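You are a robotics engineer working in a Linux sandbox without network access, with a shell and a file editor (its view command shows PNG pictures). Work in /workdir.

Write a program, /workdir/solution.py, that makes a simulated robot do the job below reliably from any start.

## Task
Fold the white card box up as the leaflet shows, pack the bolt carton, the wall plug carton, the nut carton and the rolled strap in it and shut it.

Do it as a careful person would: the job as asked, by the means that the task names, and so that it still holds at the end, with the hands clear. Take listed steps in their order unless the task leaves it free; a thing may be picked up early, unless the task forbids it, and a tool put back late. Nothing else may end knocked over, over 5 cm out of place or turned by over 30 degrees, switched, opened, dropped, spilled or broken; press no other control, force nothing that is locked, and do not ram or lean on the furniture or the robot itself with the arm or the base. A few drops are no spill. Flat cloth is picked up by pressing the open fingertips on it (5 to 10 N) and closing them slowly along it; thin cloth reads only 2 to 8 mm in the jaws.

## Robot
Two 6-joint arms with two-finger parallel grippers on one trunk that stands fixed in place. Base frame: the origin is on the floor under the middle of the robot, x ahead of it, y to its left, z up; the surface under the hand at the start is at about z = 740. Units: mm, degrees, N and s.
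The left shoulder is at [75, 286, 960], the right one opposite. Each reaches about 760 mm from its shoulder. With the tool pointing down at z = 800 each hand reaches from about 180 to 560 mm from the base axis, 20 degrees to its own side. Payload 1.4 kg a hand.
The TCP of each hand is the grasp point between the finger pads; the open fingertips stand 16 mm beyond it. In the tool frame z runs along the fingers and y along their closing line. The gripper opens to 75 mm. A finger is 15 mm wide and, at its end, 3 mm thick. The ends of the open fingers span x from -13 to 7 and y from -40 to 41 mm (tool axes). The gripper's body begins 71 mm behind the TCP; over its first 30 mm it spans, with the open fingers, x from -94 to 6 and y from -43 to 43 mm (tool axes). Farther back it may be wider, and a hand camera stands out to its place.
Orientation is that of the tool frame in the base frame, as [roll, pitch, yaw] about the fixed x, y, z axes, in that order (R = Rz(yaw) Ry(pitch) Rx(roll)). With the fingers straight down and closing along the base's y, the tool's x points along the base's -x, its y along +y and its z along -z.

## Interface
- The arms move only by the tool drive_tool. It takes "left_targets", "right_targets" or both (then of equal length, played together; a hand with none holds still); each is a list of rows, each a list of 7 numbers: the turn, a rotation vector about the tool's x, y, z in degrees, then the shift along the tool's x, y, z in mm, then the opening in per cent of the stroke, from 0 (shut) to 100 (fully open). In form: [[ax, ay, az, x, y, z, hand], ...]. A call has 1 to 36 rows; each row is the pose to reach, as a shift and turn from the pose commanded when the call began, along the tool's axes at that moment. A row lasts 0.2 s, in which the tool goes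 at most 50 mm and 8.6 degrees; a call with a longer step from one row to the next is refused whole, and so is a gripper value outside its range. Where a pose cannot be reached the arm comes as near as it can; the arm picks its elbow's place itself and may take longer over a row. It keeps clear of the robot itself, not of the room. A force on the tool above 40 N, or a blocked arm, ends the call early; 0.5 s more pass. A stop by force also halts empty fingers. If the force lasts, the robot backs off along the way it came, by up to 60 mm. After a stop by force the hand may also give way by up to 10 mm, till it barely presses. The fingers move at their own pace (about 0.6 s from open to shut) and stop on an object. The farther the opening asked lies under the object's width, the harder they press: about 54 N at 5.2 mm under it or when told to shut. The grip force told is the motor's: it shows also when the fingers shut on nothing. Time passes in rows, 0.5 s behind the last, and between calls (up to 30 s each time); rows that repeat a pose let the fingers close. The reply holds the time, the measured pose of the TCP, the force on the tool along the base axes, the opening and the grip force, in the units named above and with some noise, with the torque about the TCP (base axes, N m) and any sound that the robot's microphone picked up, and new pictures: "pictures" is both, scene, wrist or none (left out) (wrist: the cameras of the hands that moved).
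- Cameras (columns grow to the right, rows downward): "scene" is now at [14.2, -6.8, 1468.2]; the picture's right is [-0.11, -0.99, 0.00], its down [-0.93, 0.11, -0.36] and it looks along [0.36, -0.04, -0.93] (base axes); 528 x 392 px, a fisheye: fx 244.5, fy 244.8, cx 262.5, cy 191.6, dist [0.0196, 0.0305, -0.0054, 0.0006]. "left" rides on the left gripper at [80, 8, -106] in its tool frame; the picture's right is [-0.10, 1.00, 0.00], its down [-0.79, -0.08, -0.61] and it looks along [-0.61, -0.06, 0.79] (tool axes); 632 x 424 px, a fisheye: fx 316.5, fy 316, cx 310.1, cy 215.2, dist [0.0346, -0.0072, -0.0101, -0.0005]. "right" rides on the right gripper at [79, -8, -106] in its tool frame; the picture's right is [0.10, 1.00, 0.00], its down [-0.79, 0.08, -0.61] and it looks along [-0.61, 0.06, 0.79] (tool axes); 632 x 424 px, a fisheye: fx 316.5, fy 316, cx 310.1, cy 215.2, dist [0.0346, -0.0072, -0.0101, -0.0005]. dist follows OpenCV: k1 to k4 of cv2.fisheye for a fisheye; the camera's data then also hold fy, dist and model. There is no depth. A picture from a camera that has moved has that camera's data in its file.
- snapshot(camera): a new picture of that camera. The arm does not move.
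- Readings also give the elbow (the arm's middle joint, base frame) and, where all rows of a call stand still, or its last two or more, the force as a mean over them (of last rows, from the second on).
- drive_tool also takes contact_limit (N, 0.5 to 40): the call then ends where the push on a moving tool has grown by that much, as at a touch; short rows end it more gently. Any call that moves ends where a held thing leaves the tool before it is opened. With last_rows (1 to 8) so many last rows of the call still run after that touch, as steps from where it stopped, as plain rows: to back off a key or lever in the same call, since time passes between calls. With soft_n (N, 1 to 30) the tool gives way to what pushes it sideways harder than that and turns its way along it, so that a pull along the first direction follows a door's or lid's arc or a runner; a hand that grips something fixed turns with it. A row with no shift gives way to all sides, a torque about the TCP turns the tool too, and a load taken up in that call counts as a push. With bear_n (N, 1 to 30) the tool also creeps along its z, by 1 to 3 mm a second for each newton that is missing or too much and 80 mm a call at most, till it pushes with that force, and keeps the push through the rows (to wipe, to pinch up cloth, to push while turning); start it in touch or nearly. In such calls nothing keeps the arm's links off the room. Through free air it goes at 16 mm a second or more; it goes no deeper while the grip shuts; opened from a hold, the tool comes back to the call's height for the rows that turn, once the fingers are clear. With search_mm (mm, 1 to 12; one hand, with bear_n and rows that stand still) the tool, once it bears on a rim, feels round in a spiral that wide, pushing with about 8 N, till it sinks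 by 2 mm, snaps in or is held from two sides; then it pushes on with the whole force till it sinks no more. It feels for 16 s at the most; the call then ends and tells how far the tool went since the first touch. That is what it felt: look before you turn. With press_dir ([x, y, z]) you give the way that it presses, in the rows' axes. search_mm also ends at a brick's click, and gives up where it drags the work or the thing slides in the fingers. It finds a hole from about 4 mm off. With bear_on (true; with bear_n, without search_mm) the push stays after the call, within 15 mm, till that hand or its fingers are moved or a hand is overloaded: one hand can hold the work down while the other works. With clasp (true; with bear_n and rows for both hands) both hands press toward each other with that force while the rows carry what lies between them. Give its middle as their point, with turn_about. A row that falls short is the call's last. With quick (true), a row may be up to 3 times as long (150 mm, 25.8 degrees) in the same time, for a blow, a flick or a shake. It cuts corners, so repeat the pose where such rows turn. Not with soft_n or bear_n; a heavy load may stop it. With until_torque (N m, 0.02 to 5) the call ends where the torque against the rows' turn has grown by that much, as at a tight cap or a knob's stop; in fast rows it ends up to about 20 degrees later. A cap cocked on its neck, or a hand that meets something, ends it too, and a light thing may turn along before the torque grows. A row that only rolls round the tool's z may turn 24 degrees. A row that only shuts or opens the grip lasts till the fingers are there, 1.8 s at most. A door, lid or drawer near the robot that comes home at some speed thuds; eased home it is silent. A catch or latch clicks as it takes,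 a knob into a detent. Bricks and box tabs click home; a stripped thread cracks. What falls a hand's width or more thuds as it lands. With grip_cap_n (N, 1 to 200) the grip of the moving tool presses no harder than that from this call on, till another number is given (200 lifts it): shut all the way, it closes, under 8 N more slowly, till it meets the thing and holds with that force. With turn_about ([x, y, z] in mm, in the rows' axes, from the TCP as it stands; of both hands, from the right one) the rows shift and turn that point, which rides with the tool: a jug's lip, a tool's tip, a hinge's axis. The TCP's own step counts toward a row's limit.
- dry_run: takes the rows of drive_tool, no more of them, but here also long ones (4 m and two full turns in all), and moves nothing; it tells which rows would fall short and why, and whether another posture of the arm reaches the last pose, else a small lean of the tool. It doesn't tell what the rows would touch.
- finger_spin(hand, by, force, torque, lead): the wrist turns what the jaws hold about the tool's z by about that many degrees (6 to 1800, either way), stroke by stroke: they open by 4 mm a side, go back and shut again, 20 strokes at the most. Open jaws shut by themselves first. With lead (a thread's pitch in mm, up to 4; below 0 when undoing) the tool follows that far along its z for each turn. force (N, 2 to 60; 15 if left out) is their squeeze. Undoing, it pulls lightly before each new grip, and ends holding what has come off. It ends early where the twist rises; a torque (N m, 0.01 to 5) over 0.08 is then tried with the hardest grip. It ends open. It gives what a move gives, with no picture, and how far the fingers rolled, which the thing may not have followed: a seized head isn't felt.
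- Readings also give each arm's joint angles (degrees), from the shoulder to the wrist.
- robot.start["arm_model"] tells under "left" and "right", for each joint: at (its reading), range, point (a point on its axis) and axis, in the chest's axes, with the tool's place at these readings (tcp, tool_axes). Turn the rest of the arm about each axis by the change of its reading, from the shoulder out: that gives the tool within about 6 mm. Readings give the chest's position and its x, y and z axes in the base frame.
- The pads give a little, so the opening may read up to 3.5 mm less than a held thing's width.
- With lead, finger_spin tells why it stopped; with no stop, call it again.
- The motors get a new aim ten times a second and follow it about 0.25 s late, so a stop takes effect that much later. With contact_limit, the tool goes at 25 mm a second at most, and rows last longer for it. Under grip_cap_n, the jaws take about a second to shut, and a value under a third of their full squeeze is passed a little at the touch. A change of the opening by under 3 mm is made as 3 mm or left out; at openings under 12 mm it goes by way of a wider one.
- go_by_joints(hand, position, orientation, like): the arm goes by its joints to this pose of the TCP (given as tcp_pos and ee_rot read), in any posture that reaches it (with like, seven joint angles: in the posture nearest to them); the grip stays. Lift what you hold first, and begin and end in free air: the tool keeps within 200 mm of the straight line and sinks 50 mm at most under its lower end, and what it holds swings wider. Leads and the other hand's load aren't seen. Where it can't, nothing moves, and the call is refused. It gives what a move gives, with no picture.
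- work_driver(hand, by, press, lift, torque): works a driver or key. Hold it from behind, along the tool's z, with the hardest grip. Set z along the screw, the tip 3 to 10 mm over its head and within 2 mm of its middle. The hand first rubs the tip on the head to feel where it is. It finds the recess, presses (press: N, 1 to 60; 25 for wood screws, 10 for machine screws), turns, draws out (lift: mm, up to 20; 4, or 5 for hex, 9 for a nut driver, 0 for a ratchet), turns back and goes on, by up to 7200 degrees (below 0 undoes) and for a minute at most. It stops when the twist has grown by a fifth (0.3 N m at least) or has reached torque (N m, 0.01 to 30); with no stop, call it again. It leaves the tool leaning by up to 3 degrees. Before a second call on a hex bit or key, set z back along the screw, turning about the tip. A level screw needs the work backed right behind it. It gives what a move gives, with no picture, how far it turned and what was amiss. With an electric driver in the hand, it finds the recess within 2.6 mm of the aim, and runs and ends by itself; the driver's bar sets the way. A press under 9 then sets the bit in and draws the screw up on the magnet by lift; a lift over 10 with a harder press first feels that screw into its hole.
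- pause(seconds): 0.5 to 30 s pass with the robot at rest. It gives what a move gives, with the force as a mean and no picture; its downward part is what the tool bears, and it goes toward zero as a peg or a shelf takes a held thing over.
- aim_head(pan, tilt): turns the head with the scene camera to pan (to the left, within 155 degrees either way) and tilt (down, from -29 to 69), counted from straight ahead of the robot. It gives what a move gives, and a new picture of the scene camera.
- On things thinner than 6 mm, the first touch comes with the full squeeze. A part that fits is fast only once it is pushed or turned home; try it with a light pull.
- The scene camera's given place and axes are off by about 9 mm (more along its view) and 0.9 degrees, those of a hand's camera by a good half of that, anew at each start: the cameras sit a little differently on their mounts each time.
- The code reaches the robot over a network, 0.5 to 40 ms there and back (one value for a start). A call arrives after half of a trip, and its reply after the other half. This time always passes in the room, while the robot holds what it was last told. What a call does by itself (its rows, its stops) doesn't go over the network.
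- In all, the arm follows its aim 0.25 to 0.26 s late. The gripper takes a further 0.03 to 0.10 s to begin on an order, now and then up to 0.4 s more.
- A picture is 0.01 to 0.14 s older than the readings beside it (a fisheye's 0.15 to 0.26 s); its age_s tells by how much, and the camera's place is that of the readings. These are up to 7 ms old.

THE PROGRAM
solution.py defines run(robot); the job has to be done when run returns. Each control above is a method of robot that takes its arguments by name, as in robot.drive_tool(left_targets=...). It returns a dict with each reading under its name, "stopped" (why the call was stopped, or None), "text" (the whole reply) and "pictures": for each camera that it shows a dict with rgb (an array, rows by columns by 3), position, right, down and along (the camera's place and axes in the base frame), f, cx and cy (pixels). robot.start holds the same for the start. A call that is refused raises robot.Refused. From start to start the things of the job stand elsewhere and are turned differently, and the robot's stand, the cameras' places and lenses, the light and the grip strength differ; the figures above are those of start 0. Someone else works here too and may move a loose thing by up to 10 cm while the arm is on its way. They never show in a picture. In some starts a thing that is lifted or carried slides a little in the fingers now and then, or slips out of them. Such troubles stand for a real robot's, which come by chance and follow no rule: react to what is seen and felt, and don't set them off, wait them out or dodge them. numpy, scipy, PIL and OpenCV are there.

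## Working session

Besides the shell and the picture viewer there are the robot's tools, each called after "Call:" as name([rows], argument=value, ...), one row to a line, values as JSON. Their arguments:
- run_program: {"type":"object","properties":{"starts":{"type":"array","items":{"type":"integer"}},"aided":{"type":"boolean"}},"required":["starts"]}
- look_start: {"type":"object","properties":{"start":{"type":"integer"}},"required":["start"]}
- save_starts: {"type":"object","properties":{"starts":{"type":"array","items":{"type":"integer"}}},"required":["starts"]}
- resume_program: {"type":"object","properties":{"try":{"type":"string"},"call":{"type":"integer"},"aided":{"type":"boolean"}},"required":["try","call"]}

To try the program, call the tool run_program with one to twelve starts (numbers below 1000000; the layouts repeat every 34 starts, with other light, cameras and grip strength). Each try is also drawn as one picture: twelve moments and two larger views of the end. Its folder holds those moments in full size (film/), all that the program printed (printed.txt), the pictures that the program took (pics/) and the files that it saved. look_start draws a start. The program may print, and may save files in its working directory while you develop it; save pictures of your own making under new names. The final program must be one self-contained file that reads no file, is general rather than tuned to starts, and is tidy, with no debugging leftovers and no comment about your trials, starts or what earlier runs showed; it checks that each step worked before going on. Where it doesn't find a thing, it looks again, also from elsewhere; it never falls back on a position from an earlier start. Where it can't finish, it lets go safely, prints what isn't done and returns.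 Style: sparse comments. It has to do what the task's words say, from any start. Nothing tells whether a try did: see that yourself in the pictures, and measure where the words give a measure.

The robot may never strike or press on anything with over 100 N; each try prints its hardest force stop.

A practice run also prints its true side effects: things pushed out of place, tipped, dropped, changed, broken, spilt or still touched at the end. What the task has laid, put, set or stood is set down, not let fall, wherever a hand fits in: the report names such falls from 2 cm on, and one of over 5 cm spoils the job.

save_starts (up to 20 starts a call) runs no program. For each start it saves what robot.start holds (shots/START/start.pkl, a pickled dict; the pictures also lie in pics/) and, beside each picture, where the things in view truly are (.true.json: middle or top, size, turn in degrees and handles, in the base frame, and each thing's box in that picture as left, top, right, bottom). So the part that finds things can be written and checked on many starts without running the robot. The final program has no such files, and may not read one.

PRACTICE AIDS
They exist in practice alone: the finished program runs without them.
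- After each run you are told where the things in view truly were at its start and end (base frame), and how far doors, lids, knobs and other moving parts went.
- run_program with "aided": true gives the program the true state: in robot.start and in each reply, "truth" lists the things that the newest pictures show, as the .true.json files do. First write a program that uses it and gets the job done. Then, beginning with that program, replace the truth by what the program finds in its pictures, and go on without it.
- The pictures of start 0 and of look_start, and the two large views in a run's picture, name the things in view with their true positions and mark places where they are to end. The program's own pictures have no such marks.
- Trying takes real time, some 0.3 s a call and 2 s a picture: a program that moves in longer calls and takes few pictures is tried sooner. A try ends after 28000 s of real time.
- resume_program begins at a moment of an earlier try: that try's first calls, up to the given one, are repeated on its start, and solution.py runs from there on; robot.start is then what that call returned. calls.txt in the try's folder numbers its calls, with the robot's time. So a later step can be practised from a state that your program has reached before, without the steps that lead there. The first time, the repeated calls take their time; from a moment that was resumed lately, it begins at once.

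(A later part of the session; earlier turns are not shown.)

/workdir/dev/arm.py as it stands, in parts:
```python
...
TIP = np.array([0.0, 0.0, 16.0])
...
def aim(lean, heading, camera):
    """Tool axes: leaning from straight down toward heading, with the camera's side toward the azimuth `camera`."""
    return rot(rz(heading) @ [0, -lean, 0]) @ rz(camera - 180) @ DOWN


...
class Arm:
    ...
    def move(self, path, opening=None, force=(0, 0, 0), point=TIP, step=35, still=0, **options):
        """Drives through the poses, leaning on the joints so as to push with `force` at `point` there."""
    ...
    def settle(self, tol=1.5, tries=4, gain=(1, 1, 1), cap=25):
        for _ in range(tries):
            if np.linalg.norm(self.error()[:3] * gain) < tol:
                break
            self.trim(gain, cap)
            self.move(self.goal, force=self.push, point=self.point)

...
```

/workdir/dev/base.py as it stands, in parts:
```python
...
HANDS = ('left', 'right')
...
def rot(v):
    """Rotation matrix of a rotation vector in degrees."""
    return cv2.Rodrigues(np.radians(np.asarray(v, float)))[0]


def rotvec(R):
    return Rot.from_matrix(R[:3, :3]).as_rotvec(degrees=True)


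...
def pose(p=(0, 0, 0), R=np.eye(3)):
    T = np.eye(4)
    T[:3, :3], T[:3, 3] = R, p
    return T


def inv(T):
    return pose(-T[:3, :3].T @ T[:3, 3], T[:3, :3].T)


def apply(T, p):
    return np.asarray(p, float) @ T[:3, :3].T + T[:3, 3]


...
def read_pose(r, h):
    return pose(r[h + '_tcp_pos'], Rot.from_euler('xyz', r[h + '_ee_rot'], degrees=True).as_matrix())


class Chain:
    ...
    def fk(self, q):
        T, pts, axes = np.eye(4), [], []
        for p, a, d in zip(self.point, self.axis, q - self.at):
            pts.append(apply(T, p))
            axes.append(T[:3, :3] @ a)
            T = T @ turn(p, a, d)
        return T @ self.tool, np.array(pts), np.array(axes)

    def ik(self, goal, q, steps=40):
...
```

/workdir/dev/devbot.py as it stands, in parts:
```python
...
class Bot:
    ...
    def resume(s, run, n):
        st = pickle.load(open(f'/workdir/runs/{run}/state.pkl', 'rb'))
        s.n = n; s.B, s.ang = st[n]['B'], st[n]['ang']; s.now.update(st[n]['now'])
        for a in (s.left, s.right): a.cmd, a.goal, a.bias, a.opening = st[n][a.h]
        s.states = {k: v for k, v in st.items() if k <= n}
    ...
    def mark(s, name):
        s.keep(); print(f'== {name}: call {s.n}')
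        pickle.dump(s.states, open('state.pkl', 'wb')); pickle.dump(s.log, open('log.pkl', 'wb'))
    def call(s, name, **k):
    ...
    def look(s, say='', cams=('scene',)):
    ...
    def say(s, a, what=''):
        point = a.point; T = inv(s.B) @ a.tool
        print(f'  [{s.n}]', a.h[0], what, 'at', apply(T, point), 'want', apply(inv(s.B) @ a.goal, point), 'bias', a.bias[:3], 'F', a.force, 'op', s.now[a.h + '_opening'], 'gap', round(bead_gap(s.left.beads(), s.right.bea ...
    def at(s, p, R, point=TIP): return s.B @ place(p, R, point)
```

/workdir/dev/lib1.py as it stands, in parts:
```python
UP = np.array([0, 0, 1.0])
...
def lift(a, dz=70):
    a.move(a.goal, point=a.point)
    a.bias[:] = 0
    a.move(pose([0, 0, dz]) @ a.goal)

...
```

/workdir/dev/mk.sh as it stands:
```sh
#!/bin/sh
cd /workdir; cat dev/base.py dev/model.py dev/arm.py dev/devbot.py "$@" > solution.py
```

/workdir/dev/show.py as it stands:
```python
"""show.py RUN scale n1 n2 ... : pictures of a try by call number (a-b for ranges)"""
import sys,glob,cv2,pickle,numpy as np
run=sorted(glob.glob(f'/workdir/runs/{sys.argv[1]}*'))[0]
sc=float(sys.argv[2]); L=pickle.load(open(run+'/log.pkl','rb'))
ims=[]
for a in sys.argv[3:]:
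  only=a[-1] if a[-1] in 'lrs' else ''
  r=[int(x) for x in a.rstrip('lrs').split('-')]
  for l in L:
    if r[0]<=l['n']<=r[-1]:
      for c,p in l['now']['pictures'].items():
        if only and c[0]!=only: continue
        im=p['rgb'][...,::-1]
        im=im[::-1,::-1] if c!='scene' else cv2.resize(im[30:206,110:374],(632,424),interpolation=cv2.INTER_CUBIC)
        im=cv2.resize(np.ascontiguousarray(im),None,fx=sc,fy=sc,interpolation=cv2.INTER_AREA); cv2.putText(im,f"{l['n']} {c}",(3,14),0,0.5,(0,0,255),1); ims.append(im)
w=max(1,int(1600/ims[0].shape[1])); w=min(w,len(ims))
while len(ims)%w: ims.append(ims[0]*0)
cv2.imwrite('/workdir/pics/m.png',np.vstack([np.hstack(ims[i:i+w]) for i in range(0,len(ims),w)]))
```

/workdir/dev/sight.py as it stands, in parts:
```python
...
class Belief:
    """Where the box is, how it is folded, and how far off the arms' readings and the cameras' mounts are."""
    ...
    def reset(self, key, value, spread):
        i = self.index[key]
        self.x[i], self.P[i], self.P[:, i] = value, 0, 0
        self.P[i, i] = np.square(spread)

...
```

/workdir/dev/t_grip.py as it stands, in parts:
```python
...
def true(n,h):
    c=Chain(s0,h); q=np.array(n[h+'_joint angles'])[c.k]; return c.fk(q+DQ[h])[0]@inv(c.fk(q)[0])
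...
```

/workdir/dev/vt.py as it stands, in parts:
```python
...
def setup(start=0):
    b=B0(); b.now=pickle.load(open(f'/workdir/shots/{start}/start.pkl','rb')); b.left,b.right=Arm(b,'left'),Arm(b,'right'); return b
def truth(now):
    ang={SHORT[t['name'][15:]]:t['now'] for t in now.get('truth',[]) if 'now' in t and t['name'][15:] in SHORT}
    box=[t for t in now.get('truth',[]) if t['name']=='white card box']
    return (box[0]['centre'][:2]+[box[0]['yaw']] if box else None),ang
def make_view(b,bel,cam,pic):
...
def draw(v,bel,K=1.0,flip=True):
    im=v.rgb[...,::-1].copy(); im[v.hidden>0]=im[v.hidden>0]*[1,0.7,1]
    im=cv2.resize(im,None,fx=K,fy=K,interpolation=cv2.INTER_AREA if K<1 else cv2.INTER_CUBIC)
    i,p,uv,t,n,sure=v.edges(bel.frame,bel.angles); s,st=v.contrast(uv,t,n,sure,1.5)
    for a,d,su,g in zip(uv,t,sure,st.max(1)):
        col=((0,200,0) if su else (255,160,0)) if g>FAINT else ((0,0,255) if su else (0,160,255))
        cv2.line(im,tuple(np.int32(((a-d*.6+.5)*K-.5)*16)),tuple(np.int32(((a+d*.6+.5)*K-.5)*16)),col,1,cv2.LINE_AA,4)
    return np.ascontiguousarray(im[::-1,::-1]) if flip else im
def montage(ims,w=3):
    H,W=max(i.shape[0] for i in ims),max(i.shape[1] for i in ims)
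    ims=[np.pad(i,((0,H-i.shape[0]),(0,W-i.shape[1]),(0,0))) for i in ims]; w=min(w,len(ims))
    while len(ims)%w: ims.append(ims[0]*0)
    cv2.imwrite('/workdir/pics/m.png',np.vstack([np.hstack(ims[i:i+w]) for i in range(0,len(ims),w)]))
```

View /workdir/start0/pics/000_scene.png

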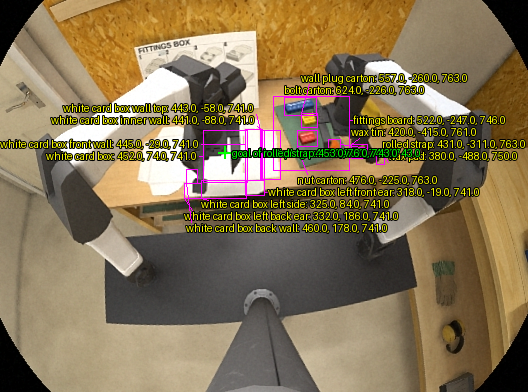

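```bash
cd /workdir; ls pics runs/021_start0 runs/021_start0/film; cat runs/021_start0/printed.txt | cut -c1-220; python3 -c "
import json
d=json.load(open('shots/0/pics/000_scene.true.json')) 
for t in (d if isinstance(d,list) else d.get('things',d)): print(t)
" | cut -c1-330
```

```text
pics:
m.png

runs/021_start0:
calls.txt
film
film.png
log.pkl
pics
printed.txt
solution.py
state.pkl

runs/021_start0/film:
00_0s.png
01_11s.png
02_24s.png
03_32s.png
04_45s.png
05_52s.png
06_63s.png
07_74s.png
08_86s.png
09_97s.png
10_110s.png
11_112s.png
  [28] l down at [-165.4    1.6   -3.9] want [-163.3    0.    -5. ] bias [1.1 0.8 0.8] F [ 0.1 -0.1  1.2] op 75.0 gap 42
  [29] l at edge at [-155.6   -0.    -2.1] want [-154.3   -0.    -1.5] bias [1.1 0.8 0.8] F [-3.7  0.  -2.4] op 75.0 gap 34
  [30] l 45 at [-138.1    1.6   36.2] want [-138.8   -0.    37.5] bias [1.1 0.8 0.8] F [-3.6  1.4 -2.5] op 75.0 gap 44
  [31] look push 6 ([399.0, 210.0, 741.0], -3.0, 0) ns=49
  [33] look rest ([399.0, 210.0, 741.0], -3.0, 0) ns=21
  [39] l at edge at [-152.4    0.6    5.6] want [-148.9   -0.     4.4] bias [-0.7  0.6  0.3] F [-3.9  1.3  0.5] op 75.0 gap 38
  [40] l 135 at [-83.1   3.4  29. ] want [-76.4  -0.   28.7] bias [-0.7  0.6  0.3] F [-4.   1.6  2.9] op 25.2 gap 38
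  [41] look  ([400.0, 211.0, 741.0], -3.0, 0) ns=128
  [43] l  at [-78.2   0.5  28.8] want [-77.3  -1.1  28.7] bias [10.2 -5.8  1. ] F [-5.9  2.5  1.8] op 25.2 gap 35
  [44] look  ([400.0, 211.0, 741.0], -3.0, 0) ns=134
  [48] look rest ([400.0, 211.0, 741.0], -3.0, 0) ns=80
== near: call 50
  [61] r hold at [-12.2 -55.9  -2.2] want [-10.  -55.    2.2] bias [ 1.9 -0.5  0. ] F [-3.  -6.  21.7] op 0.0 gap 58
  [62] look  ([402.0, 215.0, 741.0], -2.0, 0) ns=76
== held: call 62
  [68] l down at [159.4   1.7  -1.3] want [163.3   0.   -5. ] bias [-3.5 -0.2 -1.3] F [-0.7  0.1  6.8] op 74.4 gap 42
  [69] l at edge at [156.4   0.6  -1.2] want [154.3   0.   -1.5] bias [-3.5 -0.2 -1.3] F [ 5.6 -0.8  4.2] op 74.8 gap 38
  [70] l 45 at [115.8   2.6  30.1] want [138.8   0.   37.5] bias [-3.5 -0.2 -1.3] F [ 3.2 -0.3 -0.7] op 74.4 gap 27
  [71] look push 6 ([402.0, 215.0, 741.0], -2.0, 0) ns=76
  [73] look rest ([402.0, 215.0, 741.0], -2.0, 0) ns=76
  [79] l down at [160.3   0.5  -1.4] want [163.3   0.   -5. ] bias [-2.   1.8 -2.2] F [-3.4 -0.3  6.2] op 74.4 gap 42
  [80] l at edge at [153.    0.6  -1.9] want [154.3   0.   -1.5] bias [-2.   1.8 -2.2] F [1.  0.  4.6] op 74.8 gap 36
  [81] l 45 at [112.    3.7  26.1] want [138.8   0.   37.5] bias [-2.   1.8 -2.2] F [ 4.  -1.3 -0.6] op 74.4 gap 28
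  [82] look push 9 ([401.0, 216.0, 741.0], -2.0, 0) ns=76
  [84] look rest ([401.0, 216.0, 741.0], -2.0, 0) ns=76
  [90] l down at [156.9   2.1  -1.2] want [163.3   0.   -5. ] bias [-2.7  2.3 -1.7] F [-0.2 -1.4  7.8] op 74.2 gap 41
  [91] l at edge at [152.3   1.   -2.2] want [154.3   0.   -1.5] bias [-2.7  2.3 -1.7] F [ 7.7 -1.9  7.2] op 75.0 gap 36
  [92] l 45 at [138.7   2.1  24.8] want [138.8   0.   37.5] bias [-2.7  2.3 -1.7] F [ 9.  -0.7  0.3] op 75.0 gap 36
  [93] look push 12 ([399.0, 218.0, 741.0], -1.0, 0) fs=14 ns=76
  [95] look rest ([399.0, 218.0, 741.0], -1.0, 0) fs=7 ns=76
  [101] l at edge at [147.3   1.2   1.9] want [153.4  -0.    2.5] bias [0.5 0.7 3.2] F [ 5.2 -0.7 -0.5] op 74.8 gap 37
  [102] l 135 at [55.9  3.6 36. ] want [68.7 -0.  36.4] bias [0.5 0.7 3.2] F [ 2.9 -1.3 -0.3] op 24.8 gap 19
  [103] look  ([399.0, 218.0, 741.0], -1.0, 0) fs=19 ns=76
  [105] l  at [69.9  0.2 37.6] want [68.7 -0.  36.4] bias [11.5 -1.6  0.2] F [1.1 0.6 0.9] op 24.8 gap 17
  [106] look  ([399.0, 218.0, 741.0], -1.0, 0) fs=19 ns=76
  [110] look rest ([399.0, 218.0, 741.0], -1.0, 0) fs=19 ns=76
== end: call 112
{'name': 'white card box', 'centre': [452.0, 74.0, 741.0], 'size': [203.0, 153.0, 3.0], 'yaw': -4.0, 'tilt': 0, 'foot_top_z': [740.0, 743.0], 'box': [203, 130, 247, 182]}
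{'name': 'bolt carton', 'centre': [624.0, -226.0, 763.0], 'size': [112.0, 36.0, 22.0], 'yaw': -79.0, 'tilt': 0, 'foot_top_z': [752.0, 774.0], 'box': [284, 97, 316, 115]}
{'name': 'white card box inside', 'top': [453.0, 76.0, 743.0], 'size': [176.0, 116.0], 'yaw': -4.0}
{'name': 'wall plug carton', 'centre': [557.0, -260.0, 763.0], 'size': [75.0, 40.0, 22.0], 'yaw': -79.0, 'tilt': 0, 'foot_top_z': [752.0, 774.0], 'box': [301, 113, 317, 127]}
{'name': 'nut carton', 'centre': [476.0, -225.0, 763.0], 'size': [55.0, 40.0, 22.0], 'yaw': -79.0, 'tilt': 0, 'foot_top_z': [752.0, 774.0], 'box': [297, 130, 317, 146]}
{'name': 'rolled strap', 'centre': [431.0, -311.0, 763.0], 'size': [47.0, 49.0, 22.0], 'yaw': -79.0, 'tilt': 0, 'foot_top_z': [752.0, 774.0], 'box': [328, 139, 340, 155]}
{'name': 'white card box left side', 'centre': [325.0, 84.0, 741.0], 'moves': 'turns', 'axis': [0.07, 1.0, 0.0], 'pivot': [351.0, 82.0, 741.0], 'now': 0.0, 'shut_open': [90.0, 0.0], 'box': [201, 180, 246, 198]}
{'name': 'white card box left front ear', 'centre': [318.0, -19.0, 741.0], 'handles': [[326.0, -42.0, 741.0]], 'moves': 'turns', 'axis': [-1.0, 0.07, 0.0], 'pivot': [319.0, 11.0, 741.0], 'now': -0.0, 'shut_open': [90.0, 0.0], 'box': [245, 180, 264, 195]}
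{'name': 'white card box left back ear', 'centre': [332.0, 186.0, 741.0], 'handles': [[344.0, 208.0, 741.0]], 'moves': 'turns', 'axis': [1.0, -0.07, 0.0], 'pivot': [329.0, 157.0, 741.0], 'now': 0.0, 'shut_open': [90.0, 0.0], 'box': [184, 183, 201, 198]}
{'name': 'wax tin', 'centre': [420.0, -415.0, 761.0], 'size': [56.0, 56.0, 42.0], 'yaw': -90.0, 'tilt': 0, 'foot_top_z': [740.0, 782.0], 'box': [351, 144, 367, 158]}
{'name': 'white card box inner wall', 'centre': [441.0, -88.0, 741.0], 'handles': [[440.0, -106.0, 741.0]], 'moves': 'turns', 'axis': [-1.0, 0.07, 0.0], 'pivot': [443.0, -62.0, 741.0], 'now': -0.0, 'shut_open': [90.0, 0.0], 'box': [261, 130, 280, 179]}
{'name': 'fittings board', 'centre': [522.0, -247.0, 746.0], 'size': [190.0, 280.0, 12.0], 'yaw': -79.0, 'tilt': 0, 'foot_top_z': [740.0, 752.0], 'box': [273, 96, 349, 170]}
{'name': 'white card box wall top', 'centre': [443.0, -58.0, 741.0], 'moves': 'turns', 'axis': [-1.0, 0.07, 0.0], 'pivot': [443.0, -55.0, 741.0], 'now': -0.0, 'shut_open': [90.0, 0.0], 'box': [260, 130, 264, 179]}
{'name': 'white card box front wall', 'centre': [445.0, -29.0, 741.0], 'moves': 'turns', 'axis': [-1.0, 0.07, 0.0], 'pivot': [447.0, -2.0, 741.0], 'now': -0.0, 'shut_open': [90.0, 0.0], 'box': [245, 129, 262, 180]}
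{'name': 'wax pad', 'centre': [380.0, -488.0, 750.0], 'size': [42.0, 42.0, 20.0], 'yaw': -90.0, 'tilt': 0, 'foot_top_z': [740.0, 760.0], 'box': [376, 153, 384, 164]}
{'name': 'white card box back wall', 'centre': [460.0, 178.0, 741.0], 'moves': 'turns', 'axis': [1.0, -0.07, 0.0], 'pivot': [458.0, 151.0, 741.0], 'now': -0.0, 'shut_open': [90.0, 0.0], 'box': [186, 169, 197, 183]}
```

```bash
cd /workdir; python3 dev/show.py 021 0.8 41 48 71 93 95 103; ls runs/*/pics | head -50
```

```text
runs/003_start1/pics:
000_left.json
000_left.png
000_right.json
000_right.png
000_scene.json
000_scene.png

runs/004_start0/pics:
000_left.json
000_left.png
000_right.json
000_right.png
000_scene.json
000_scene.png
001_left.json
001_left.png
002_left.json
002_left.png
003_left.json
003_left.png
004_left.json
004_left.png
005_left.json
005_left.png
007_left.json
007_left.png
008_left.json
008_left.png
010_scene.json
010_scene.png

runs/005_start0/pics:
000_left.json
000_left.png
000_right.json
000_right.png
000_scene.json
000_scene.png
002_left.json
002_left.png
003_left.json
003_left.png
004_left.json
004_left.png
006_left.json
006_left.png
007_left.json
007_left.png
008_left.json
```

View /workdir/pics/m.png

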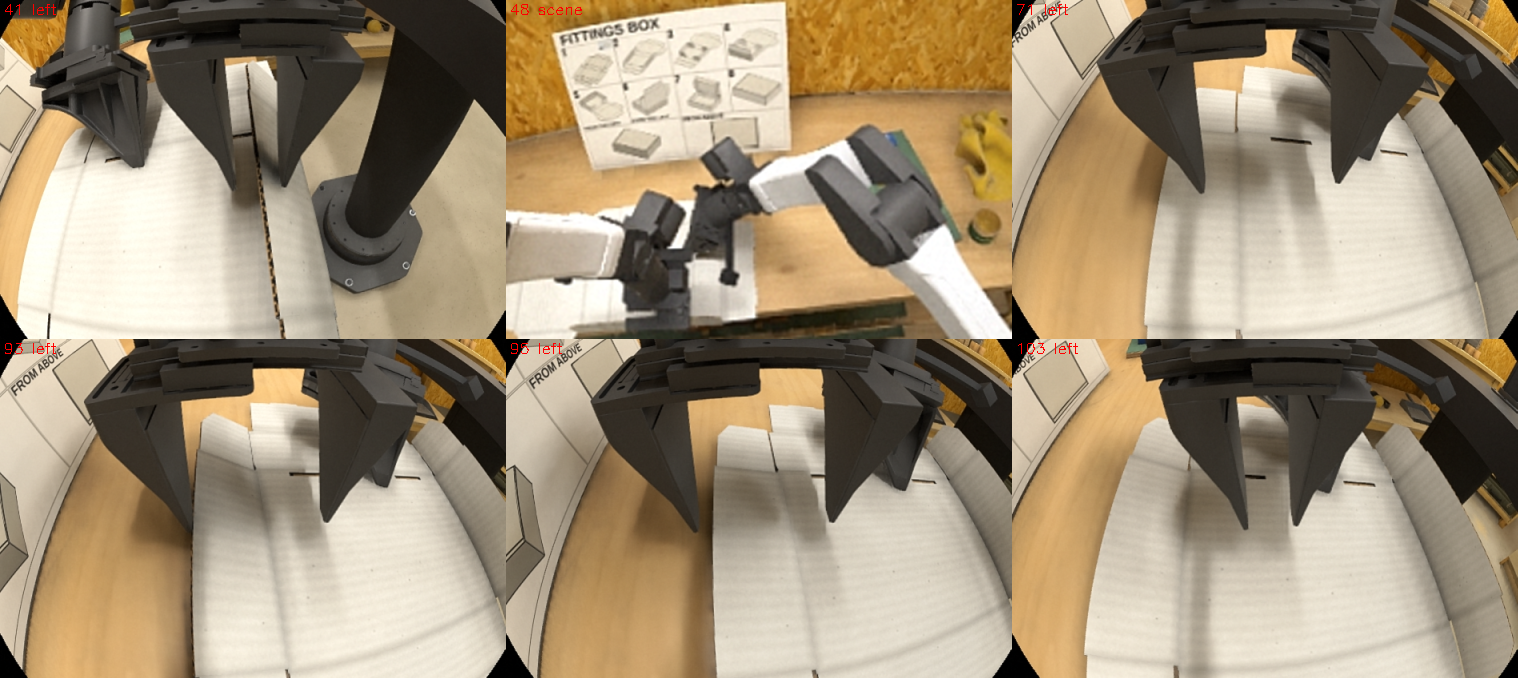

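View /workdir/runs/021_start0/film/08_86s.png

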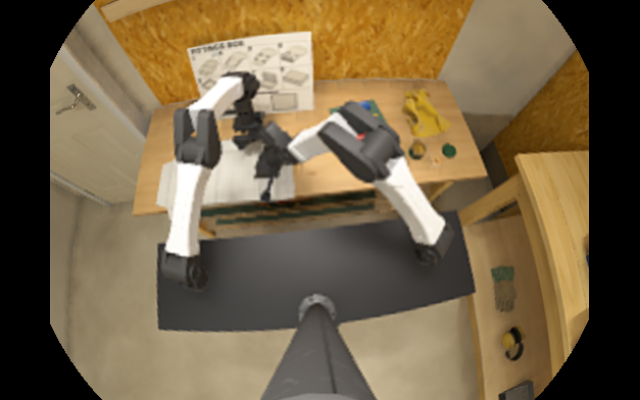

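```bash
cd /workdir; cat > dev/t_v2.py <<'E'
exec(open('/workdir/dev/vt.py').read())
DQ = {'left': np.array([-0.66, -0.3, 0.79, 0.38, 0.57, -0.74]), 'right': np.array([0.34, -0.22, 0.41, -0.55, 1.15, -1.62])}
b=setup(0); ims=[]; ang={}
for l in pickle.load(open('runs/021_start0/log.pkl','rb')):
    p=l['now']['pictures']
    box,a=truth(l['now']); ang.update(a)
    if 'left' in p:
        b.now=l['now']; bel=Belief(); bel.reset('box',box,[.3,.3,.3]); bel.reset('bench',740,0.1)
        for h in HANDS: bel.reset(h+' zero',DQ[h],0.01); bel.reset(h+' mount',0,0.01)
        for k,x in ang.items(): bel.reset(k,x,0.5)
        bel.reset('left slack',0,[.5,.7,.7,2,2,2])
        v=make_view(b,bel,'left',p['left']); r=bel.fit([v]); r=bel.fit([v],(5,3,2.5))
        L=b.left; q=L.joints; P=np.array([0,0,16.])
        T0=L.chain.fk(q+DQ['left'])[0]; T1=L.chain.fk(q+DQ['left']+bel['left slack'])[0]
        print(l['n'],r,'q',q,'F',np.array(b.now['left_wrist_force']),'slack',bel['left slack'],'tip d',apply(T1,P)-apply(T0,P),'rot',rotvec(T1@inv(T0)))
        if l['n'] in (31,44,71,93,95,103): ims.append(draw(v[0],bel,0.8))
montage(ims)
E
python3 dev/t_v2.py
```

```text
31 (48, 50) q [ 32.6  10.2 140.2  21.7  93.9 -59.9] F [-3.6  1.4 -2.5] slack [-0.4  1.1 -0.2 -1.  -0.6 -1.4] tip d [ 2.6 -1.  -4.2] rot [-0.3  0.3 -1. ]
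33 (35, 47) q [ 34.2  10.5 146.   16.6  93.6 -59.8] F [-0.4  0.2  0.7] slack [-1.1  0.8 -1.1  0.7 -0.4 -1.4] tip d [4.8 1.1 0.1] rot [ 0.   0.5 -0.4]
41 (49, 56) q [ 28.1  17.6 133.6  21.7  92.8 -64.3] F [-4.   1.6  2.9] slack [-0.4  0.5 -0.9  0.7 -0.4 -1.1] tip d [ 2.9 -0.8  0.3] rot [-0.1  0.4 -0.8]
44 (46, 50) q [ 28.1  18.9 131.8  22.5  92.9 -64.5] F [-5.9  2.5  1.8] slack [-0.1  0.9 -0.7 -0.1 -0.2 -0.9] tip d [ 3.2 -1.5 -1.9] rot [-0.1  0.1 -0.8]
47 (51, 52) q [ 29.6  14.3 135.4  21.8  92.7 -64.2] F [ 1.  -0.7 -0.3] slack [-0.5  1.2 -0.8 -0.5 -0.2 -1.2] tip d [ 5.6 -0.8 -2.4] rot [-0.1 -0.1 -0.7]
62 (72, 76) q [ 12.7  52.1  54.4  72.1  89.9 -79.7] F [-3.   0.3 -0.9] slack [ 0.5  0.4 -0.8 -0.2  0.2  0.4] tip d [ 3.1 -4.4  0.2] rot [ 0.1 -0.6 -0.1]
71 (51, 51) q [ 16.6  60.7  56.9  73.7  86.6 -74.1] F [ 3.2 -0.3 -0.7] slack [-0.   1.  -1.1 -0.9 -0.  -0. ] tip d [ 6.3 -1.8 -4.5] rot [-0.3 -0.9  0. ]
73 (46, 50) q [ 15.9  68.6  43.8  73.8  86.8 -75.3] F [-3.7  0.8  0.3] slack [ 0.2 -0.1 -0.4 -0.4 -0.6  0. ] tip d [ 2.9 -4.6  1.3] rot [-0.8 -0.7 -0.1]
82 (52, 53) q [ 16.6  61.2  56.8  74.3  86.6 -74.8] F [ 4.  -1.3 -0.6] slack [ 0.2  0.7 -0.7 -0.7  0.  -0.4] tip d [ 4.9 -2.6 -3.2] rot [-0.3 -0.8 -0.6]
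84 (50, 51) q [ 16.2  67.5  46.1  73.1  87.4 -75.9] F [-3.6  0.8  0.6] slack [ 0.4 -0.1 -0.4 -0.  -0.5 -0.3] tip d [ 1.5 -5.5  1.6] rot [-0.6 -0.4 -0.6]
93 (39, 52) q [ 16.3  60.6  58.1  67.7  87.6 -75.4] F [ 9.  -0.7  0.3] slack [ 0.1  0.1 -0.6 -1.6  0.9 -0.7] tip d [11.3 -1.3  0.8] rot [ 0.2 -2.3 -1. ]
95 (48, 51) q [ 15.4  67.   47.1  72.4  87.4 -75.5] F [-3.9  0.3  0. ] slack [ 0.3 -0.  -0.5 -0.  -0.6 -0.3] tip d [ 2.1 -5.   1.6] rot [-0.7 -0.4 -0.6]
103 (49, 47) q [ 17.6  49.1  78.7  62.   87.4 -73.6] F [ 2.9 -1.3 -0.3] slack [ 0.2  0.6 -0.9  0.1  0.2 -0.2] tip d [ 3.3 -1.3 -1. ] rot [ 0.1 -0.3 -0.4]
106 (48, 44) q [ 17.4  49.7  76.6  61.1  87.1 -73.6] F [1.1 0.6 0.9] slack [ 0.3  0.5 -0.8 -0.3 -0.1 -0.5] tip d [ 4.4 -3.5 -1. ] rot [-0.4 -0.6 -0.7]
109 (47, 51) q [ 16.5  55.5  62.2  66.4  87.3 -74.4] F [-3.6  0.6  0.1] slack [ 0.4  0.  -0.  -1.  -0.3 -0.3] tip d [ 3.8 -5.7 -0.9] rot [-0.6 -0.9 -0.7]
```

View /workdir/pics/m.png

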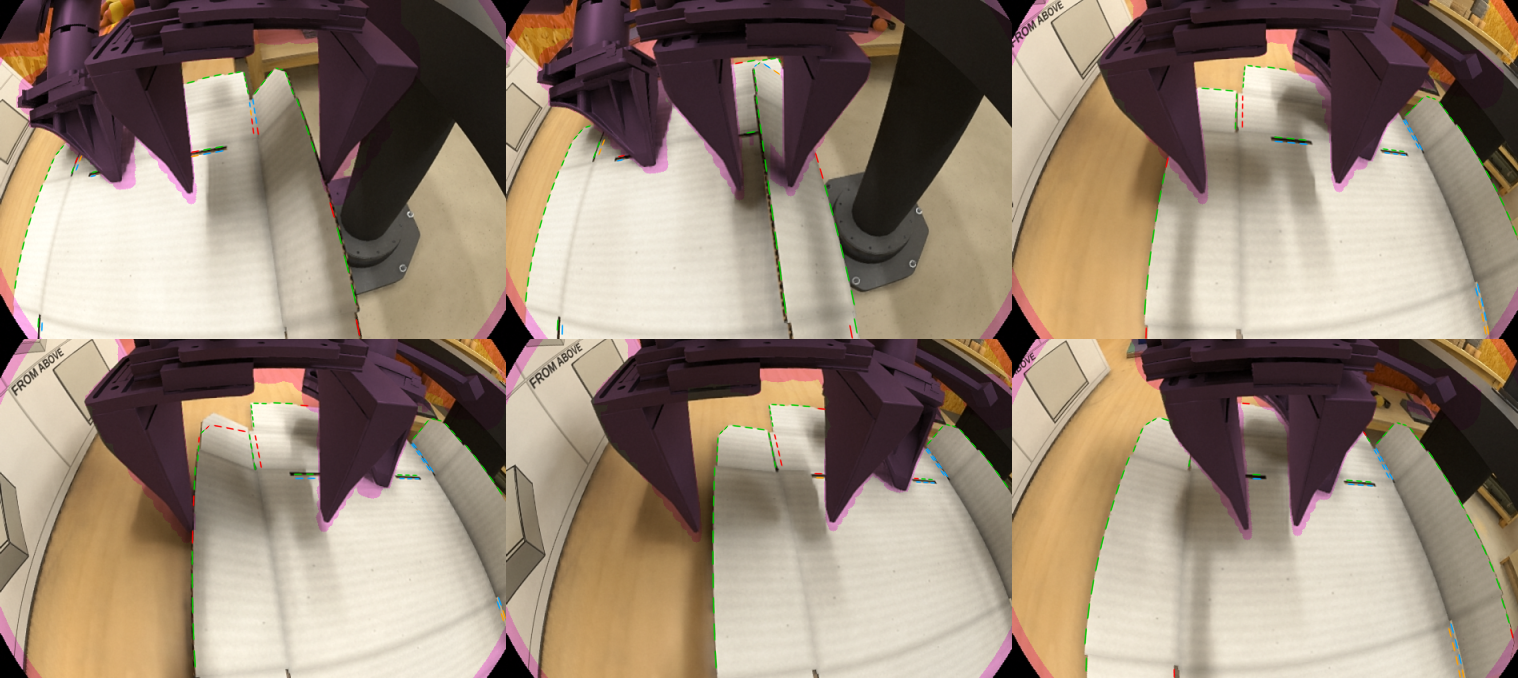

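```bash
cd /workdir; cat > dev/exp9.py <<'E'

def catch(b, a, s, V, R, push, down=2.5, wig=4):
    out = np.array([s, 0, 0.]); Rb = b.B[:3, :3]; P = np.array([0, np.sign(R[:, 1] @ out) * 37.5, 16])
    e = np.array([s * 154.5, V, 0])
    a.bias[:] = 0
    a.move([b.at(e + 7 * out + 25 * UP, R, P), b.at(e + 7 * out + 8 * UP, R, P)], 75, point=P); a.settle(1.5)
    a.move(b.at(e + 7 * out - 5 * UP, R, P), step=7, point=P); b.say(a, 'down')
    z = apply(inv(b.B) @ a.tool, P)[2]; e[2] = z - 2
    a.move([b.at(e + [0, w, 0] - f * push * 0.8 * out, R, P) for w, f in ((0, .5), (wig, 1), (-wig, 1), (0, 1))], force=[-f * push * Rb @ out for f in (0.5, 1, 1, 1)], step=20, point=P, still=1)
    b.say(a, 'at edge')
    def T(t, f=push):
        rad = out * np.cos(np.radians(t)) + UP * np.sin(np.radians(t))
        return b.at(np.array([s * 101.5, V, z]) + (53 - 0.8 * f) * rad, R, P), Rb @ (-f * rad + 1.5 * UP)
    return T, P

def run(robot):
    b = Bot(robot); L, Rt = b.left, b.right
    b.resume('021_start0', 62)
    for push, lean in ((6, 8), (10, 8), (14, 8), (10, 0)):
        R = aim(lean, 180, 90)
        T, P = catch(b, L, 1, 0, R, push)
        L.move([T(t)[0] for t in (4, 9)], force=[T(t)[1] for t in (4, 9)], point=P); b.say(L, 'up')
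        for k in range(3):
            b.look(f'push {push} lean {lean}', ('left',)); b.call('pause', seconds=1.5)
        b.say(L)
        L.move(T(0, -9)[0], point=P); lift(L, 20); b.look('rest', ('left',))
    b.mark('end')
E
dev/mk.sh dev/lib1.py dev/exp9.py; python3 dev/fake.py | tail -5
```

```text
  [109] look push 10 lean 0 ([np.float64(402.0), np.float64(215.0), 741], np.float64(-2.0), 0) 
  [111] look push 10 lean 0 ([np.float64(402.0), np.float64(215.0), 741], np.float64(-2.0), 0) 
  [113] look push 10 lean 0 ([np.float64(402.0), np.float64(215.0), 741], np.float64(-2.0), 0) 
  [118] look rest ([np.float64(402.0), np.float64(215.0), 741], np.float64(-2.0), 0) 
== end: call 118
```

Call:
resume_program(try="021_start0", call=62, aided=true)

```text
start 0: the program ran to its end; ended at 128 s after 69 calls; force stops 0; side effects: fittings box is still touched; picture: runs/022_start0/film.png
truly, at the start (base frame, mm): white card box middle [452.0, 74.0, 741.0], turned -4.0 degrees; bolt carton middle [624.0, -226.0, 763.0], turned -79.0 degrees; white card box inside top [453.0, 76.0, 743.0], turned -4.0 degrees; wall plug carton middle [557.0, -260.0, 763.0], turned -79.0 degrees; nut carton middle [476.0, -225.0, 763.0], turned -79.0 degrees; rolled strap middle [431.0, -311.0, 763.0], turned -79.0 degrees; white card box left side middle [325.0, 84.0, 741.0], turned to 0.0 degrees (shut 90.0, open 0.0); white card box left front ear middle [318.0, -19.0, 741.0], turned to -0.0 degrees (shut 90.0, open 0.0); white card box left back ear middle [332.0, 186.0, 741.0], turned to 0.0 degrees (shut 90.0, open 0.0); wax tin middle [420.0, -415.0, 761.0], turned -90.0 degrees; white card box inner wall middle [441.0, -88.0, 741.0], turned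 to -0.0 degrees (shut 90.0, open 0.0); fittings board middle [522.0, -247.0, 746.0], turned -79.0 degrees; white card box wall top middle [443.0, -58.0, 741.0], turned to -0.0 degrees (shut 90.0, open 0.0); white card box front wall middle [445.0, -29.0, 741.0], turned to -0.0 degrees (shut 90.0, open 0.0); wax pad middle [380.0, -488.0, 750.0], turned -90.0 degrees; white card box back wall middle [460.0, 178.0, 741.0], turned to -0.0 degrees (shut 90.0, open 0.0)
truly, at the end (base frame, mm): white card box middle [402.0, 216.0, 741.0], turned -2.0 degrees; bolt carton middle [624.0, -226.0, 763.0], turned -79.0 degrees; white card box inside top [402.0, 218.0, 743.0], turned -2.0 degrees; wall plug carton middle [557.0, -260.0, 763.0], turned -79.0 degrees; white card box right side middle [530.0, 211.0, 741.0], turned to 0.0 degrees (shut 90.0, open 0.0); white card box front wall middle [397.0, 113.0, 742.0], turned to 0.1 degrees (shut 90.0, open 0.0); white card box wall top middle [396.0, 83.0, 742.0], turned to -0.0 degrees (shut 90.0, open 0.0); white card box right front ear middle [525.0, 109.0, 742.0], turned to 0.1 degrees (shut 90.0, open 0.0); white card box inner wall middle [395.0, 54.0, 742.0], turned to -0.0 degrees (shut 90.0, open 0.0); white card box left front ear middle [290.0, 118.0, 767.0], turned to -0.5 degrees (shut 90.0, open 0.0); white card box left side middle [294.0, 221.0, 767.0], turned to 76.4 degrees (shut 90.0, open 0.0); white card box right back ear middle [534.0, 314.0, 742.0], turned to 0.2 degrees (shut 90.0, open 0.0); white card box back wall middle [406.0, 320.0, 741.0], turned to 0.0 degrees (shut 90.0, open 0.0); white card box left back ear middle [298.0, 323.0, 767.0], turned to -0.5 degrees (shut 90.0, open 0.0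); fittings box leaflet middle [728.0, 136.0, 883.0], turned -92.0 degrees; white card box right lid wing middle [527.0, 416.0, 742.0], turned to 0.2 degrees (shut 90.0, open 0.0)
truly, parts that move: white card box left side turns from 90 (shut) to 0 (open) degrees: 0 at the start, 0 to 134.5 on the way, 76.4 at the end; white card box left front ear turns from 90 (shut) to 0 (open) degrees: -0 at the start, -0.6 to -0 on the way, -0.5 at the end; white card box left back ear turns from 90 (shut) to 0 (open) degrees: 0 at the start, -0.5 to 0.3 on the way, -0.5 at the end; white card box inner wall turns from 90 (shut) to 0 (open) degrees: -0 at the start, -0 to -0 on the way, -0 at the end; white card box wall top turns from 90 (shut) to 0 (open) degrees: -0 at the start, -0 to -0 on the way, -0 at the end; white card box front wall turns from 90 (shut) to 0 (open) degrees: -0 at the start, -0 to 0.1 on the way, 0.1 at the end; white card box back wall turns from 90 (shut) to 0 (open) degrees: -0 at the start, -0 to -0 on the way, 0 at the end; white card box right front ear turns from 90 (shut) to 0 (open) degrees: 0.1 at the start, 0 to 0.1 on the way, 0.1 at the end
] look push 6 lean 8 ([402.0, 215.0, 741.0], -2.0, 0) ns=76
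  [75] look push 6 lean 8 ([402.0, 215.0, 741.0], -2.0, 0) ns=76
  [76] l  at [133.4   1.5   7.7] want [149.1  -0.    9. ] bias [ 2.3 -1.9  2.6] F [ 3.2 -0.9 -0.8] op 74.4 gap 31
  [80] look rest ([402.0, 215.0, 741.0], -2.0, 0) ns=76
  [86] l down at [161.4   0.6   1.3] want [161.5   0.   -5. ] bias [1.9 1.4 1.6] F [-0.6  0.7  0.2] op 74.4 gap 42
  [87] l at edge at [146.5   0.4  -0.7] want [146.5   0.   -0.7] bias [1.9 1.4 1.6] F [ 8.7 -3.   1.3] op 75.0 gap 32
  [88] l up at [146.6  -0.3   3.2] want [145.9  -0.    8.4] bias [1.9 1.4 1.6] F [ 8.7 -0.4 -1. ] op 75.0 gap 33
  [89] look push 10 lean 8 ([402.0, 216.0, 741.0], -2.0, 0) fs=4 ns=76
  [91] look push 10 lean 8 ([402.0, 216.0, 741.0], -2.0, 0) fs=4 ns=76
  [93] look push 10 lean 8 ([402.0, 216.0, 741.0], -2.0, 0) fs=4 ns=76
  [94] l  at [146.4  -1.1   3.7] want [146.   -1.    8.4] bias [1.9 1.4 1.6] F [ 7.6 -0.4 -2. ] op 75.0 gap 33
  [98] look rest ([402.0, 216.0, 741.0], -2.0, 0) ns=76
  [101] l down at [162.    0.8  -1.7] want [161.5   0.   -5. ] bias [ 0.7 -0.2 -4.4] F [ 1.3 -2.  11.5] op 74.2 gap 43
  [102] l at edge at [153.   -1.2  -4.7] want [143.3   0.   -3.7] bias [ 0.7 -0.2 -4.4] F [ 9.6 -1.8  9.9] op 75.0 gap 33
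  [103] l up at [145.4  -1.6  -1.9] want [142.8   0.    4.8] bias [ 0.7 -0.2 -4.4] F [ 7.  -0.6  6.1] op 75.0 gap 30
  [104] look push 14 lean 8 ([402.0, 216.0, 741.0], -2.0, 0) ns=76
  [106] look push 14 lean 8 ([402.0, 216.0, 741.0], -2.0, 0) ns=76
  [108] look push 14 lean 8 ([402.0, 216.0, 741.0], -2.0, 0) ns=76
  [109] l  at [145.   -1.4  -1.8] want [142.8   0.    4.8] bias [ 0.7 -0.2 -4.4] F [ 7.8 -1.5  3.9] op 75.0 gap 30
  [113] look rest ([402.0, 216.0, 741.0], -2.0, 0) ns=76
  [119] l down at [160.6   0.8   1.4] want [161.5   0.   -5. ] bias [-0.3  1.2  1.2] F [ 1.5 -0.8  6.4] op 74.4 gap 32
  [120] l at edge at [137.3   2.5   0.4] want [146.5   0.   -0.6] bias [-0.3  1.2  1.2] F [ 3.5 -2.   5. ] op 74.8 gap 19
  [121] l up at [126.4   3.7   2.4] want [145.9   0.    8.4] bias [-0.3  1.2  1.2] F [ 4.4 -2.1  1.8] op 74.8 gap 18
  [122] look push 10 lean 0 ([402.0, 216.0, 741.0], -2.0, 0) ns=76
  [124] look push 10 lean 0 ([402.0, 216.0, 741.0], -2.0, 0) ns=76
  [126] look push 10 lean 0 ([402.0, 216.0, 741.0], -2.0, 0) ns=76
  [127] l  at [118.7   5.3   2.5] want [145.9   0.    8.4] bias [-0.3  1.2  1.2] F [ 2.5 -0.8  0.5] op 74.6 gap 18
  [131] look rest ([402.0, 216.0, 741.0], -2.0, 0) ns=76
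== end: call 131
```

```bash
cd /workdir; head -8 runs/022_start0/printed.txt; cat > dev/t_fr2.py <<'E'
exec(open('/workdir/dev/vt.py').read())
import matplotlib
E
cat > dev/t_fr2.py <<'E'
exec(open('/workdir/dev/vt.py').read())
np.set_printoptions(precision=2)
b=setup(0)
rows=[]
for run in ('014','015','017','019','020','021','022'):
  prev=None
  for l in pickle.load(open(glob.glob(f'runs/{run}*/log.pkl')[0],'rb')):
    if prev is not None and l['name']=='drive_tool' and not l['now']['stopped']:
      for h in HANDS:
        t=l['args'].get(h+'_targets')
        if not t: continue
        c=getattr(b,h).chain; A=l['cmd'][h]
        q=np.array(l['now'][h+'_joint angles'])[c.k]; q0=np.array(prev['now'][h+'_joint angles'])[c.k]
        Ts=[A]+[A@pose(w[3:6],rot(w[:3])) for w in t]
        qs=[];qq=q0
        for T in Ts: qq,e=c.ik(T,qq); qs.append(qq)
        qs=np.array(qs); qr=c.ik(read_pose(l['now'],h),q)[0]
        z=apply(read_pose(l['now'],h),TIP)[2]
        if z>748 and np.linalg.norm(l['now'][h+'_wrist_force'])<7:
            rows.append((run,l['n'],h,qs,c.ik(read_pose(prev['now'],h),q0)[0],qr,l['now'][h+'_wrist_force']))
    prev=l
pickle.dump(rows,open('/tmp/rows.pkl','wb'))
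print(len(rows))
for r in rows[::3][:40]:
    run,n,h,qs,q0,q,F=r
    d=qs[-1]-qs[max(0,len(qs)-3)]
    print(run,n,h[0],'last',d,'lag',qs[-1]-q)
E
python3 dev/t_fr2.py
```

```text
  [68] l down at [164.2   0.1   1.4] want [161.5   0.   -5. ] bias [ 2.3 -1.9  2.6] F [-0.1  0.2  0.3] op 74.4 gap 43
  [69] l at edge at [147.2   0.2  -0. ] want [149.7   0.   -0.6] bias [ 2.3 -1.9  2.6] F [ 6.3 -0.7  0.5] op 74.8 gap 34
  [70] l up at [147.8  -0.    6.5] want [149.1  -0.    9. ] bias [ 2.3 -1.9  2.6] F [ 5.2 -0.8 -2.1] op 74.8 gap 34
  [71] look push 6 lean 8 ([402.0, 215.0, 741.0], -2.0, 0) fs=5 ns=76
  [73] look push 6 lean 8 ([402.0, 215.0, 741.0], -2.0, 0) ns=76
  [75] look push 6 lean 8 ([402.0, 215.0, 741.0], -2.0, 0) ns=76
  [76] l  at [133.4   1.5   7.7] want [149.1  -0.    9. ] bias [ 2.3 -1.9  2.6] F [ 3.2 -0.9 -0.8] op 74.4 gap 31
  [80] look rest ([402.0, 215.0, 741.0], -2.0, 0) ns=76Traceback (most recent call last):
  File "/workdir/dev/t_fr2.py", line 8, in <module>
    if prev is not None and l['name']=='drive_tool' and not l['now']['stopped']:
                            ~^^^^^^^^
KeyError: 'name'
```

```bash
cd /workdir; sed -i "s/for run in ('014','015','017','019','020','021','022')/for run in ('017','019','020','021','022')/" dev/t_fr2.py; python3 dev/t_fr2.py
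```

```text
166
017 29 r last [-3.77 -2.62  4.02  0.12 -2.82 10.22] lag [-0.02 -0.24  0.07  0.47 -0.75  1.4 ]
017 32 l last [-0.16 -0.91  1.06 -0.18  0.01  0.12] lag [-0.08 -0.4   0.2  -0.58  0.03  0.42]
017 35 l last [ 0.    1.32  0.47 -1.8   0.    0.  ] lag [-0.12  0.14  0.36 -0.8   0.07  0.37]
017 44 r last [-3.28 -4.77  8.37 -3.63 -0.02 -3.28] lag [-0.12 -0.5   0.61 -1.5  -0.6  -0.82]
017 47 r last [-0.04 -0.19  0.16  0.25 -0.16 -0.18] lag [ 0.01  0.56 -0.46  0.13 -0.45 -0.47]
017 52 r last [ 0.07 -0.83 -0.61  1.43  0.01  0.07] lag [ 0.17 -0.43 -0.35 -1.45 -2.19  1.13]
017 56 r last [ 0.07  0.65 -0.56 -0.61 -0.28 -0.09] lag [-0.15  0.34 -0.21 -0.66 -0.66 -0.43]
017 61 r last [ 0.07 -0.95 -0.51  1.44  0.02  0.07] lag [ 0.32 -0.35 -0.75 -1.08 -2.49  1.25]
017 65 r last [ 0.14  0.67 -0.74 -0.33 -0.15 -0.  ] lag [ 0.04  0.07  0.23 -0.7  -0.48 -0.1 ]
017 71 r last [ 0.07 -1.02 -0.45  1.45  0.02  0.08] lag [ 0.48 -0.66 -0.07 -1.92 -3.75  1.89]
017 75 r last [ 0.07  0.38 -0.19 -0.75 -0.4   0.26] lag [-0.19  0.22  0.35 -1.19 -0.94  0.39]
017 82 r last [ 0.03  0.48 -0.62 -0.28 -0.14 -0.31] lag [-0.15  0.31 -0.21 -0.44 -0.43 -0.4 ]
017 85 r last [ 0.09 -0.16 -0.1   0.27 -0.03  0.08] lag [ 0.01 -0.1  -0.15  0.13 -0.49 -0.18]
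017 92 r last [ 0.08  0.59 -0.67 -0.68 -0.44  0.43] lag [-0.01  0.41 -0.4  -0.48 -0.59  0.38]
017 97 r last [ 0.09 -1.4  -0.06  1.39  0.04  0.11] lag [-0.02 -0.36 -0.14 -0.24 -0.69  0.24]
017 101 r last [-0.3   0.31  0.24 -0.33  0.26 -0.3 ] lag [-0.21  0.06  0.28 -0.49  0.77 -0.41]
017 107 r last [-3.17 -2.25  3.19  0.77 -1.02 -3.46] lag [-0.28 -0.51  0.14  0.28 -0.7  -0.87]
017 112 r last [ 0.06 -0.79 -0.64  1.42  0.01  0.06] lag [ 0.39 -0.56 -0.15 -2.8  -2.82  1.64]
019 3 l last [-0.07 -0.56  0.83 -0.17 -0.17 -0.18] lag [-0.02  0.31 -0.82  0.16 -0.77 -0.65]
019 12 l last [-0.29 -5.3  -5.1  10.96  0.48 -0.54] lag [ 0.15 -0.39 -0.1   1.57  0.24 -0.37]
019 16 r last [ 0.    6.29  0.24 -6.54  0.    0.  ] lag [ 0.04  0.37 -0.24 -1.39  0.54  0.38]
019 19 r last [-0.02 -0.28 -0.7   0.75  0.05  0.03] lag [ 0.04 -0.33 -0.19  0.44  0.45  0.43]
019 28 l last [-1.14 -0.96 -2.37  3.85 -0.41 -0.93] lag [-0.49 -0.46 -0.15  1.12  0.07 -0.8 ]
019 38 l last [ 0.09  0.27  0.42  0.45 -0.12  0.17] lag [-0.14  0.32 -0.08  0.2  -0.46 -0.23]
020 2 l last [ 0.11  1.29 -1.58 -0.15 -0.34 -0.19] lag [-0.02  0.83 -0.95 -0.15 -0.67 -0.54]
020 5 l last [-0.06 -0.63  0.92 -0.07  0.11 -0.12] lag [-0.03 -0.6   0.38  0.12 -0.38 -0.73]
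020 16 r last [  3.59   8.32  -5.67 -12.52  -4.44   9.69] lag [-0.01  0.45 -0.46 -1.69 -0.8   1.29]
020 19 r last [ 0.01 -0.32  1.13 -0.53  0.13  0.03] lag [-0.05  0.3  -0.45 -0.19  0.62  0.35]
020 31 l last [ 2.61  1.31  5.68 -4.04 -1.13  3.7 ] lag [-0.06 -0.04 -0.07 -0.71 -0.31  0.57]
020 42 l last [-0.07  0.22  0.34  0.21 -0.01 -0.03] lag [-0.17  0.45  0.07 -0.53 -0.18 -0.36]
020 47 l last [ 3.2  -4.25  6.89 -2.67 -0.09  3.2 ] lag [ 0.16 -0.05  0.32 -1.24 -0.47  0.6 ]
021 26 l last [ 0.1  -0.43  0.55  0.24  0.03  0.08] lag [ 0.09  0.09 -0.19  0.24  0.52 -0.39]
021 32 l last [ 1.86  0.73  6.26 -3.89 -0.95  1.89] lag [ 0.21  0.1  -0.06 -0.97  0.43  0.55]
021 36 l last [-0.24 -0.8   0.62  0.23 -0.06 -0.04] lag [-0.31 -0.2   0.06 -0.21 -0.18  0.3 ]
021 39 l last [-0.76  0.79 -1.4  -1.02  0.44 -1.31] lag [-0.23  0.11 -0.24 -2.8   0.86 -1.26]
021 43 l last [ 0.    0.24 -0.58 -0.36 -0.11 -0.31] lag [ 0.05  0.   -0.33 -4.23 -0.22 -1.33]
021 50 l last [ 0.07 -7.22 -4.59 12.78  0.16  0.22] lag [-0.16 -0.09 -0.4   1.91  0.25  0.37]
021 53 l last [ -3.06  17.93 -29.73  14.    -0.46  -3.06] lag [-0.08  0.42 -0.19  2.14 -0.66 -0.81]
021 57 r last [-0.14  0.58 -0.91 -0.19  0.16  0.07] lag [-0.1   0.34 -0.2  -0.73  0.48  0.19]
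021 63 l last [ 1.04  8.62 -4.95 -1.09 -0.72  1.3 ] lag [-0.03  0.45 -0.54 -0.5  -0.63  0.64]
```

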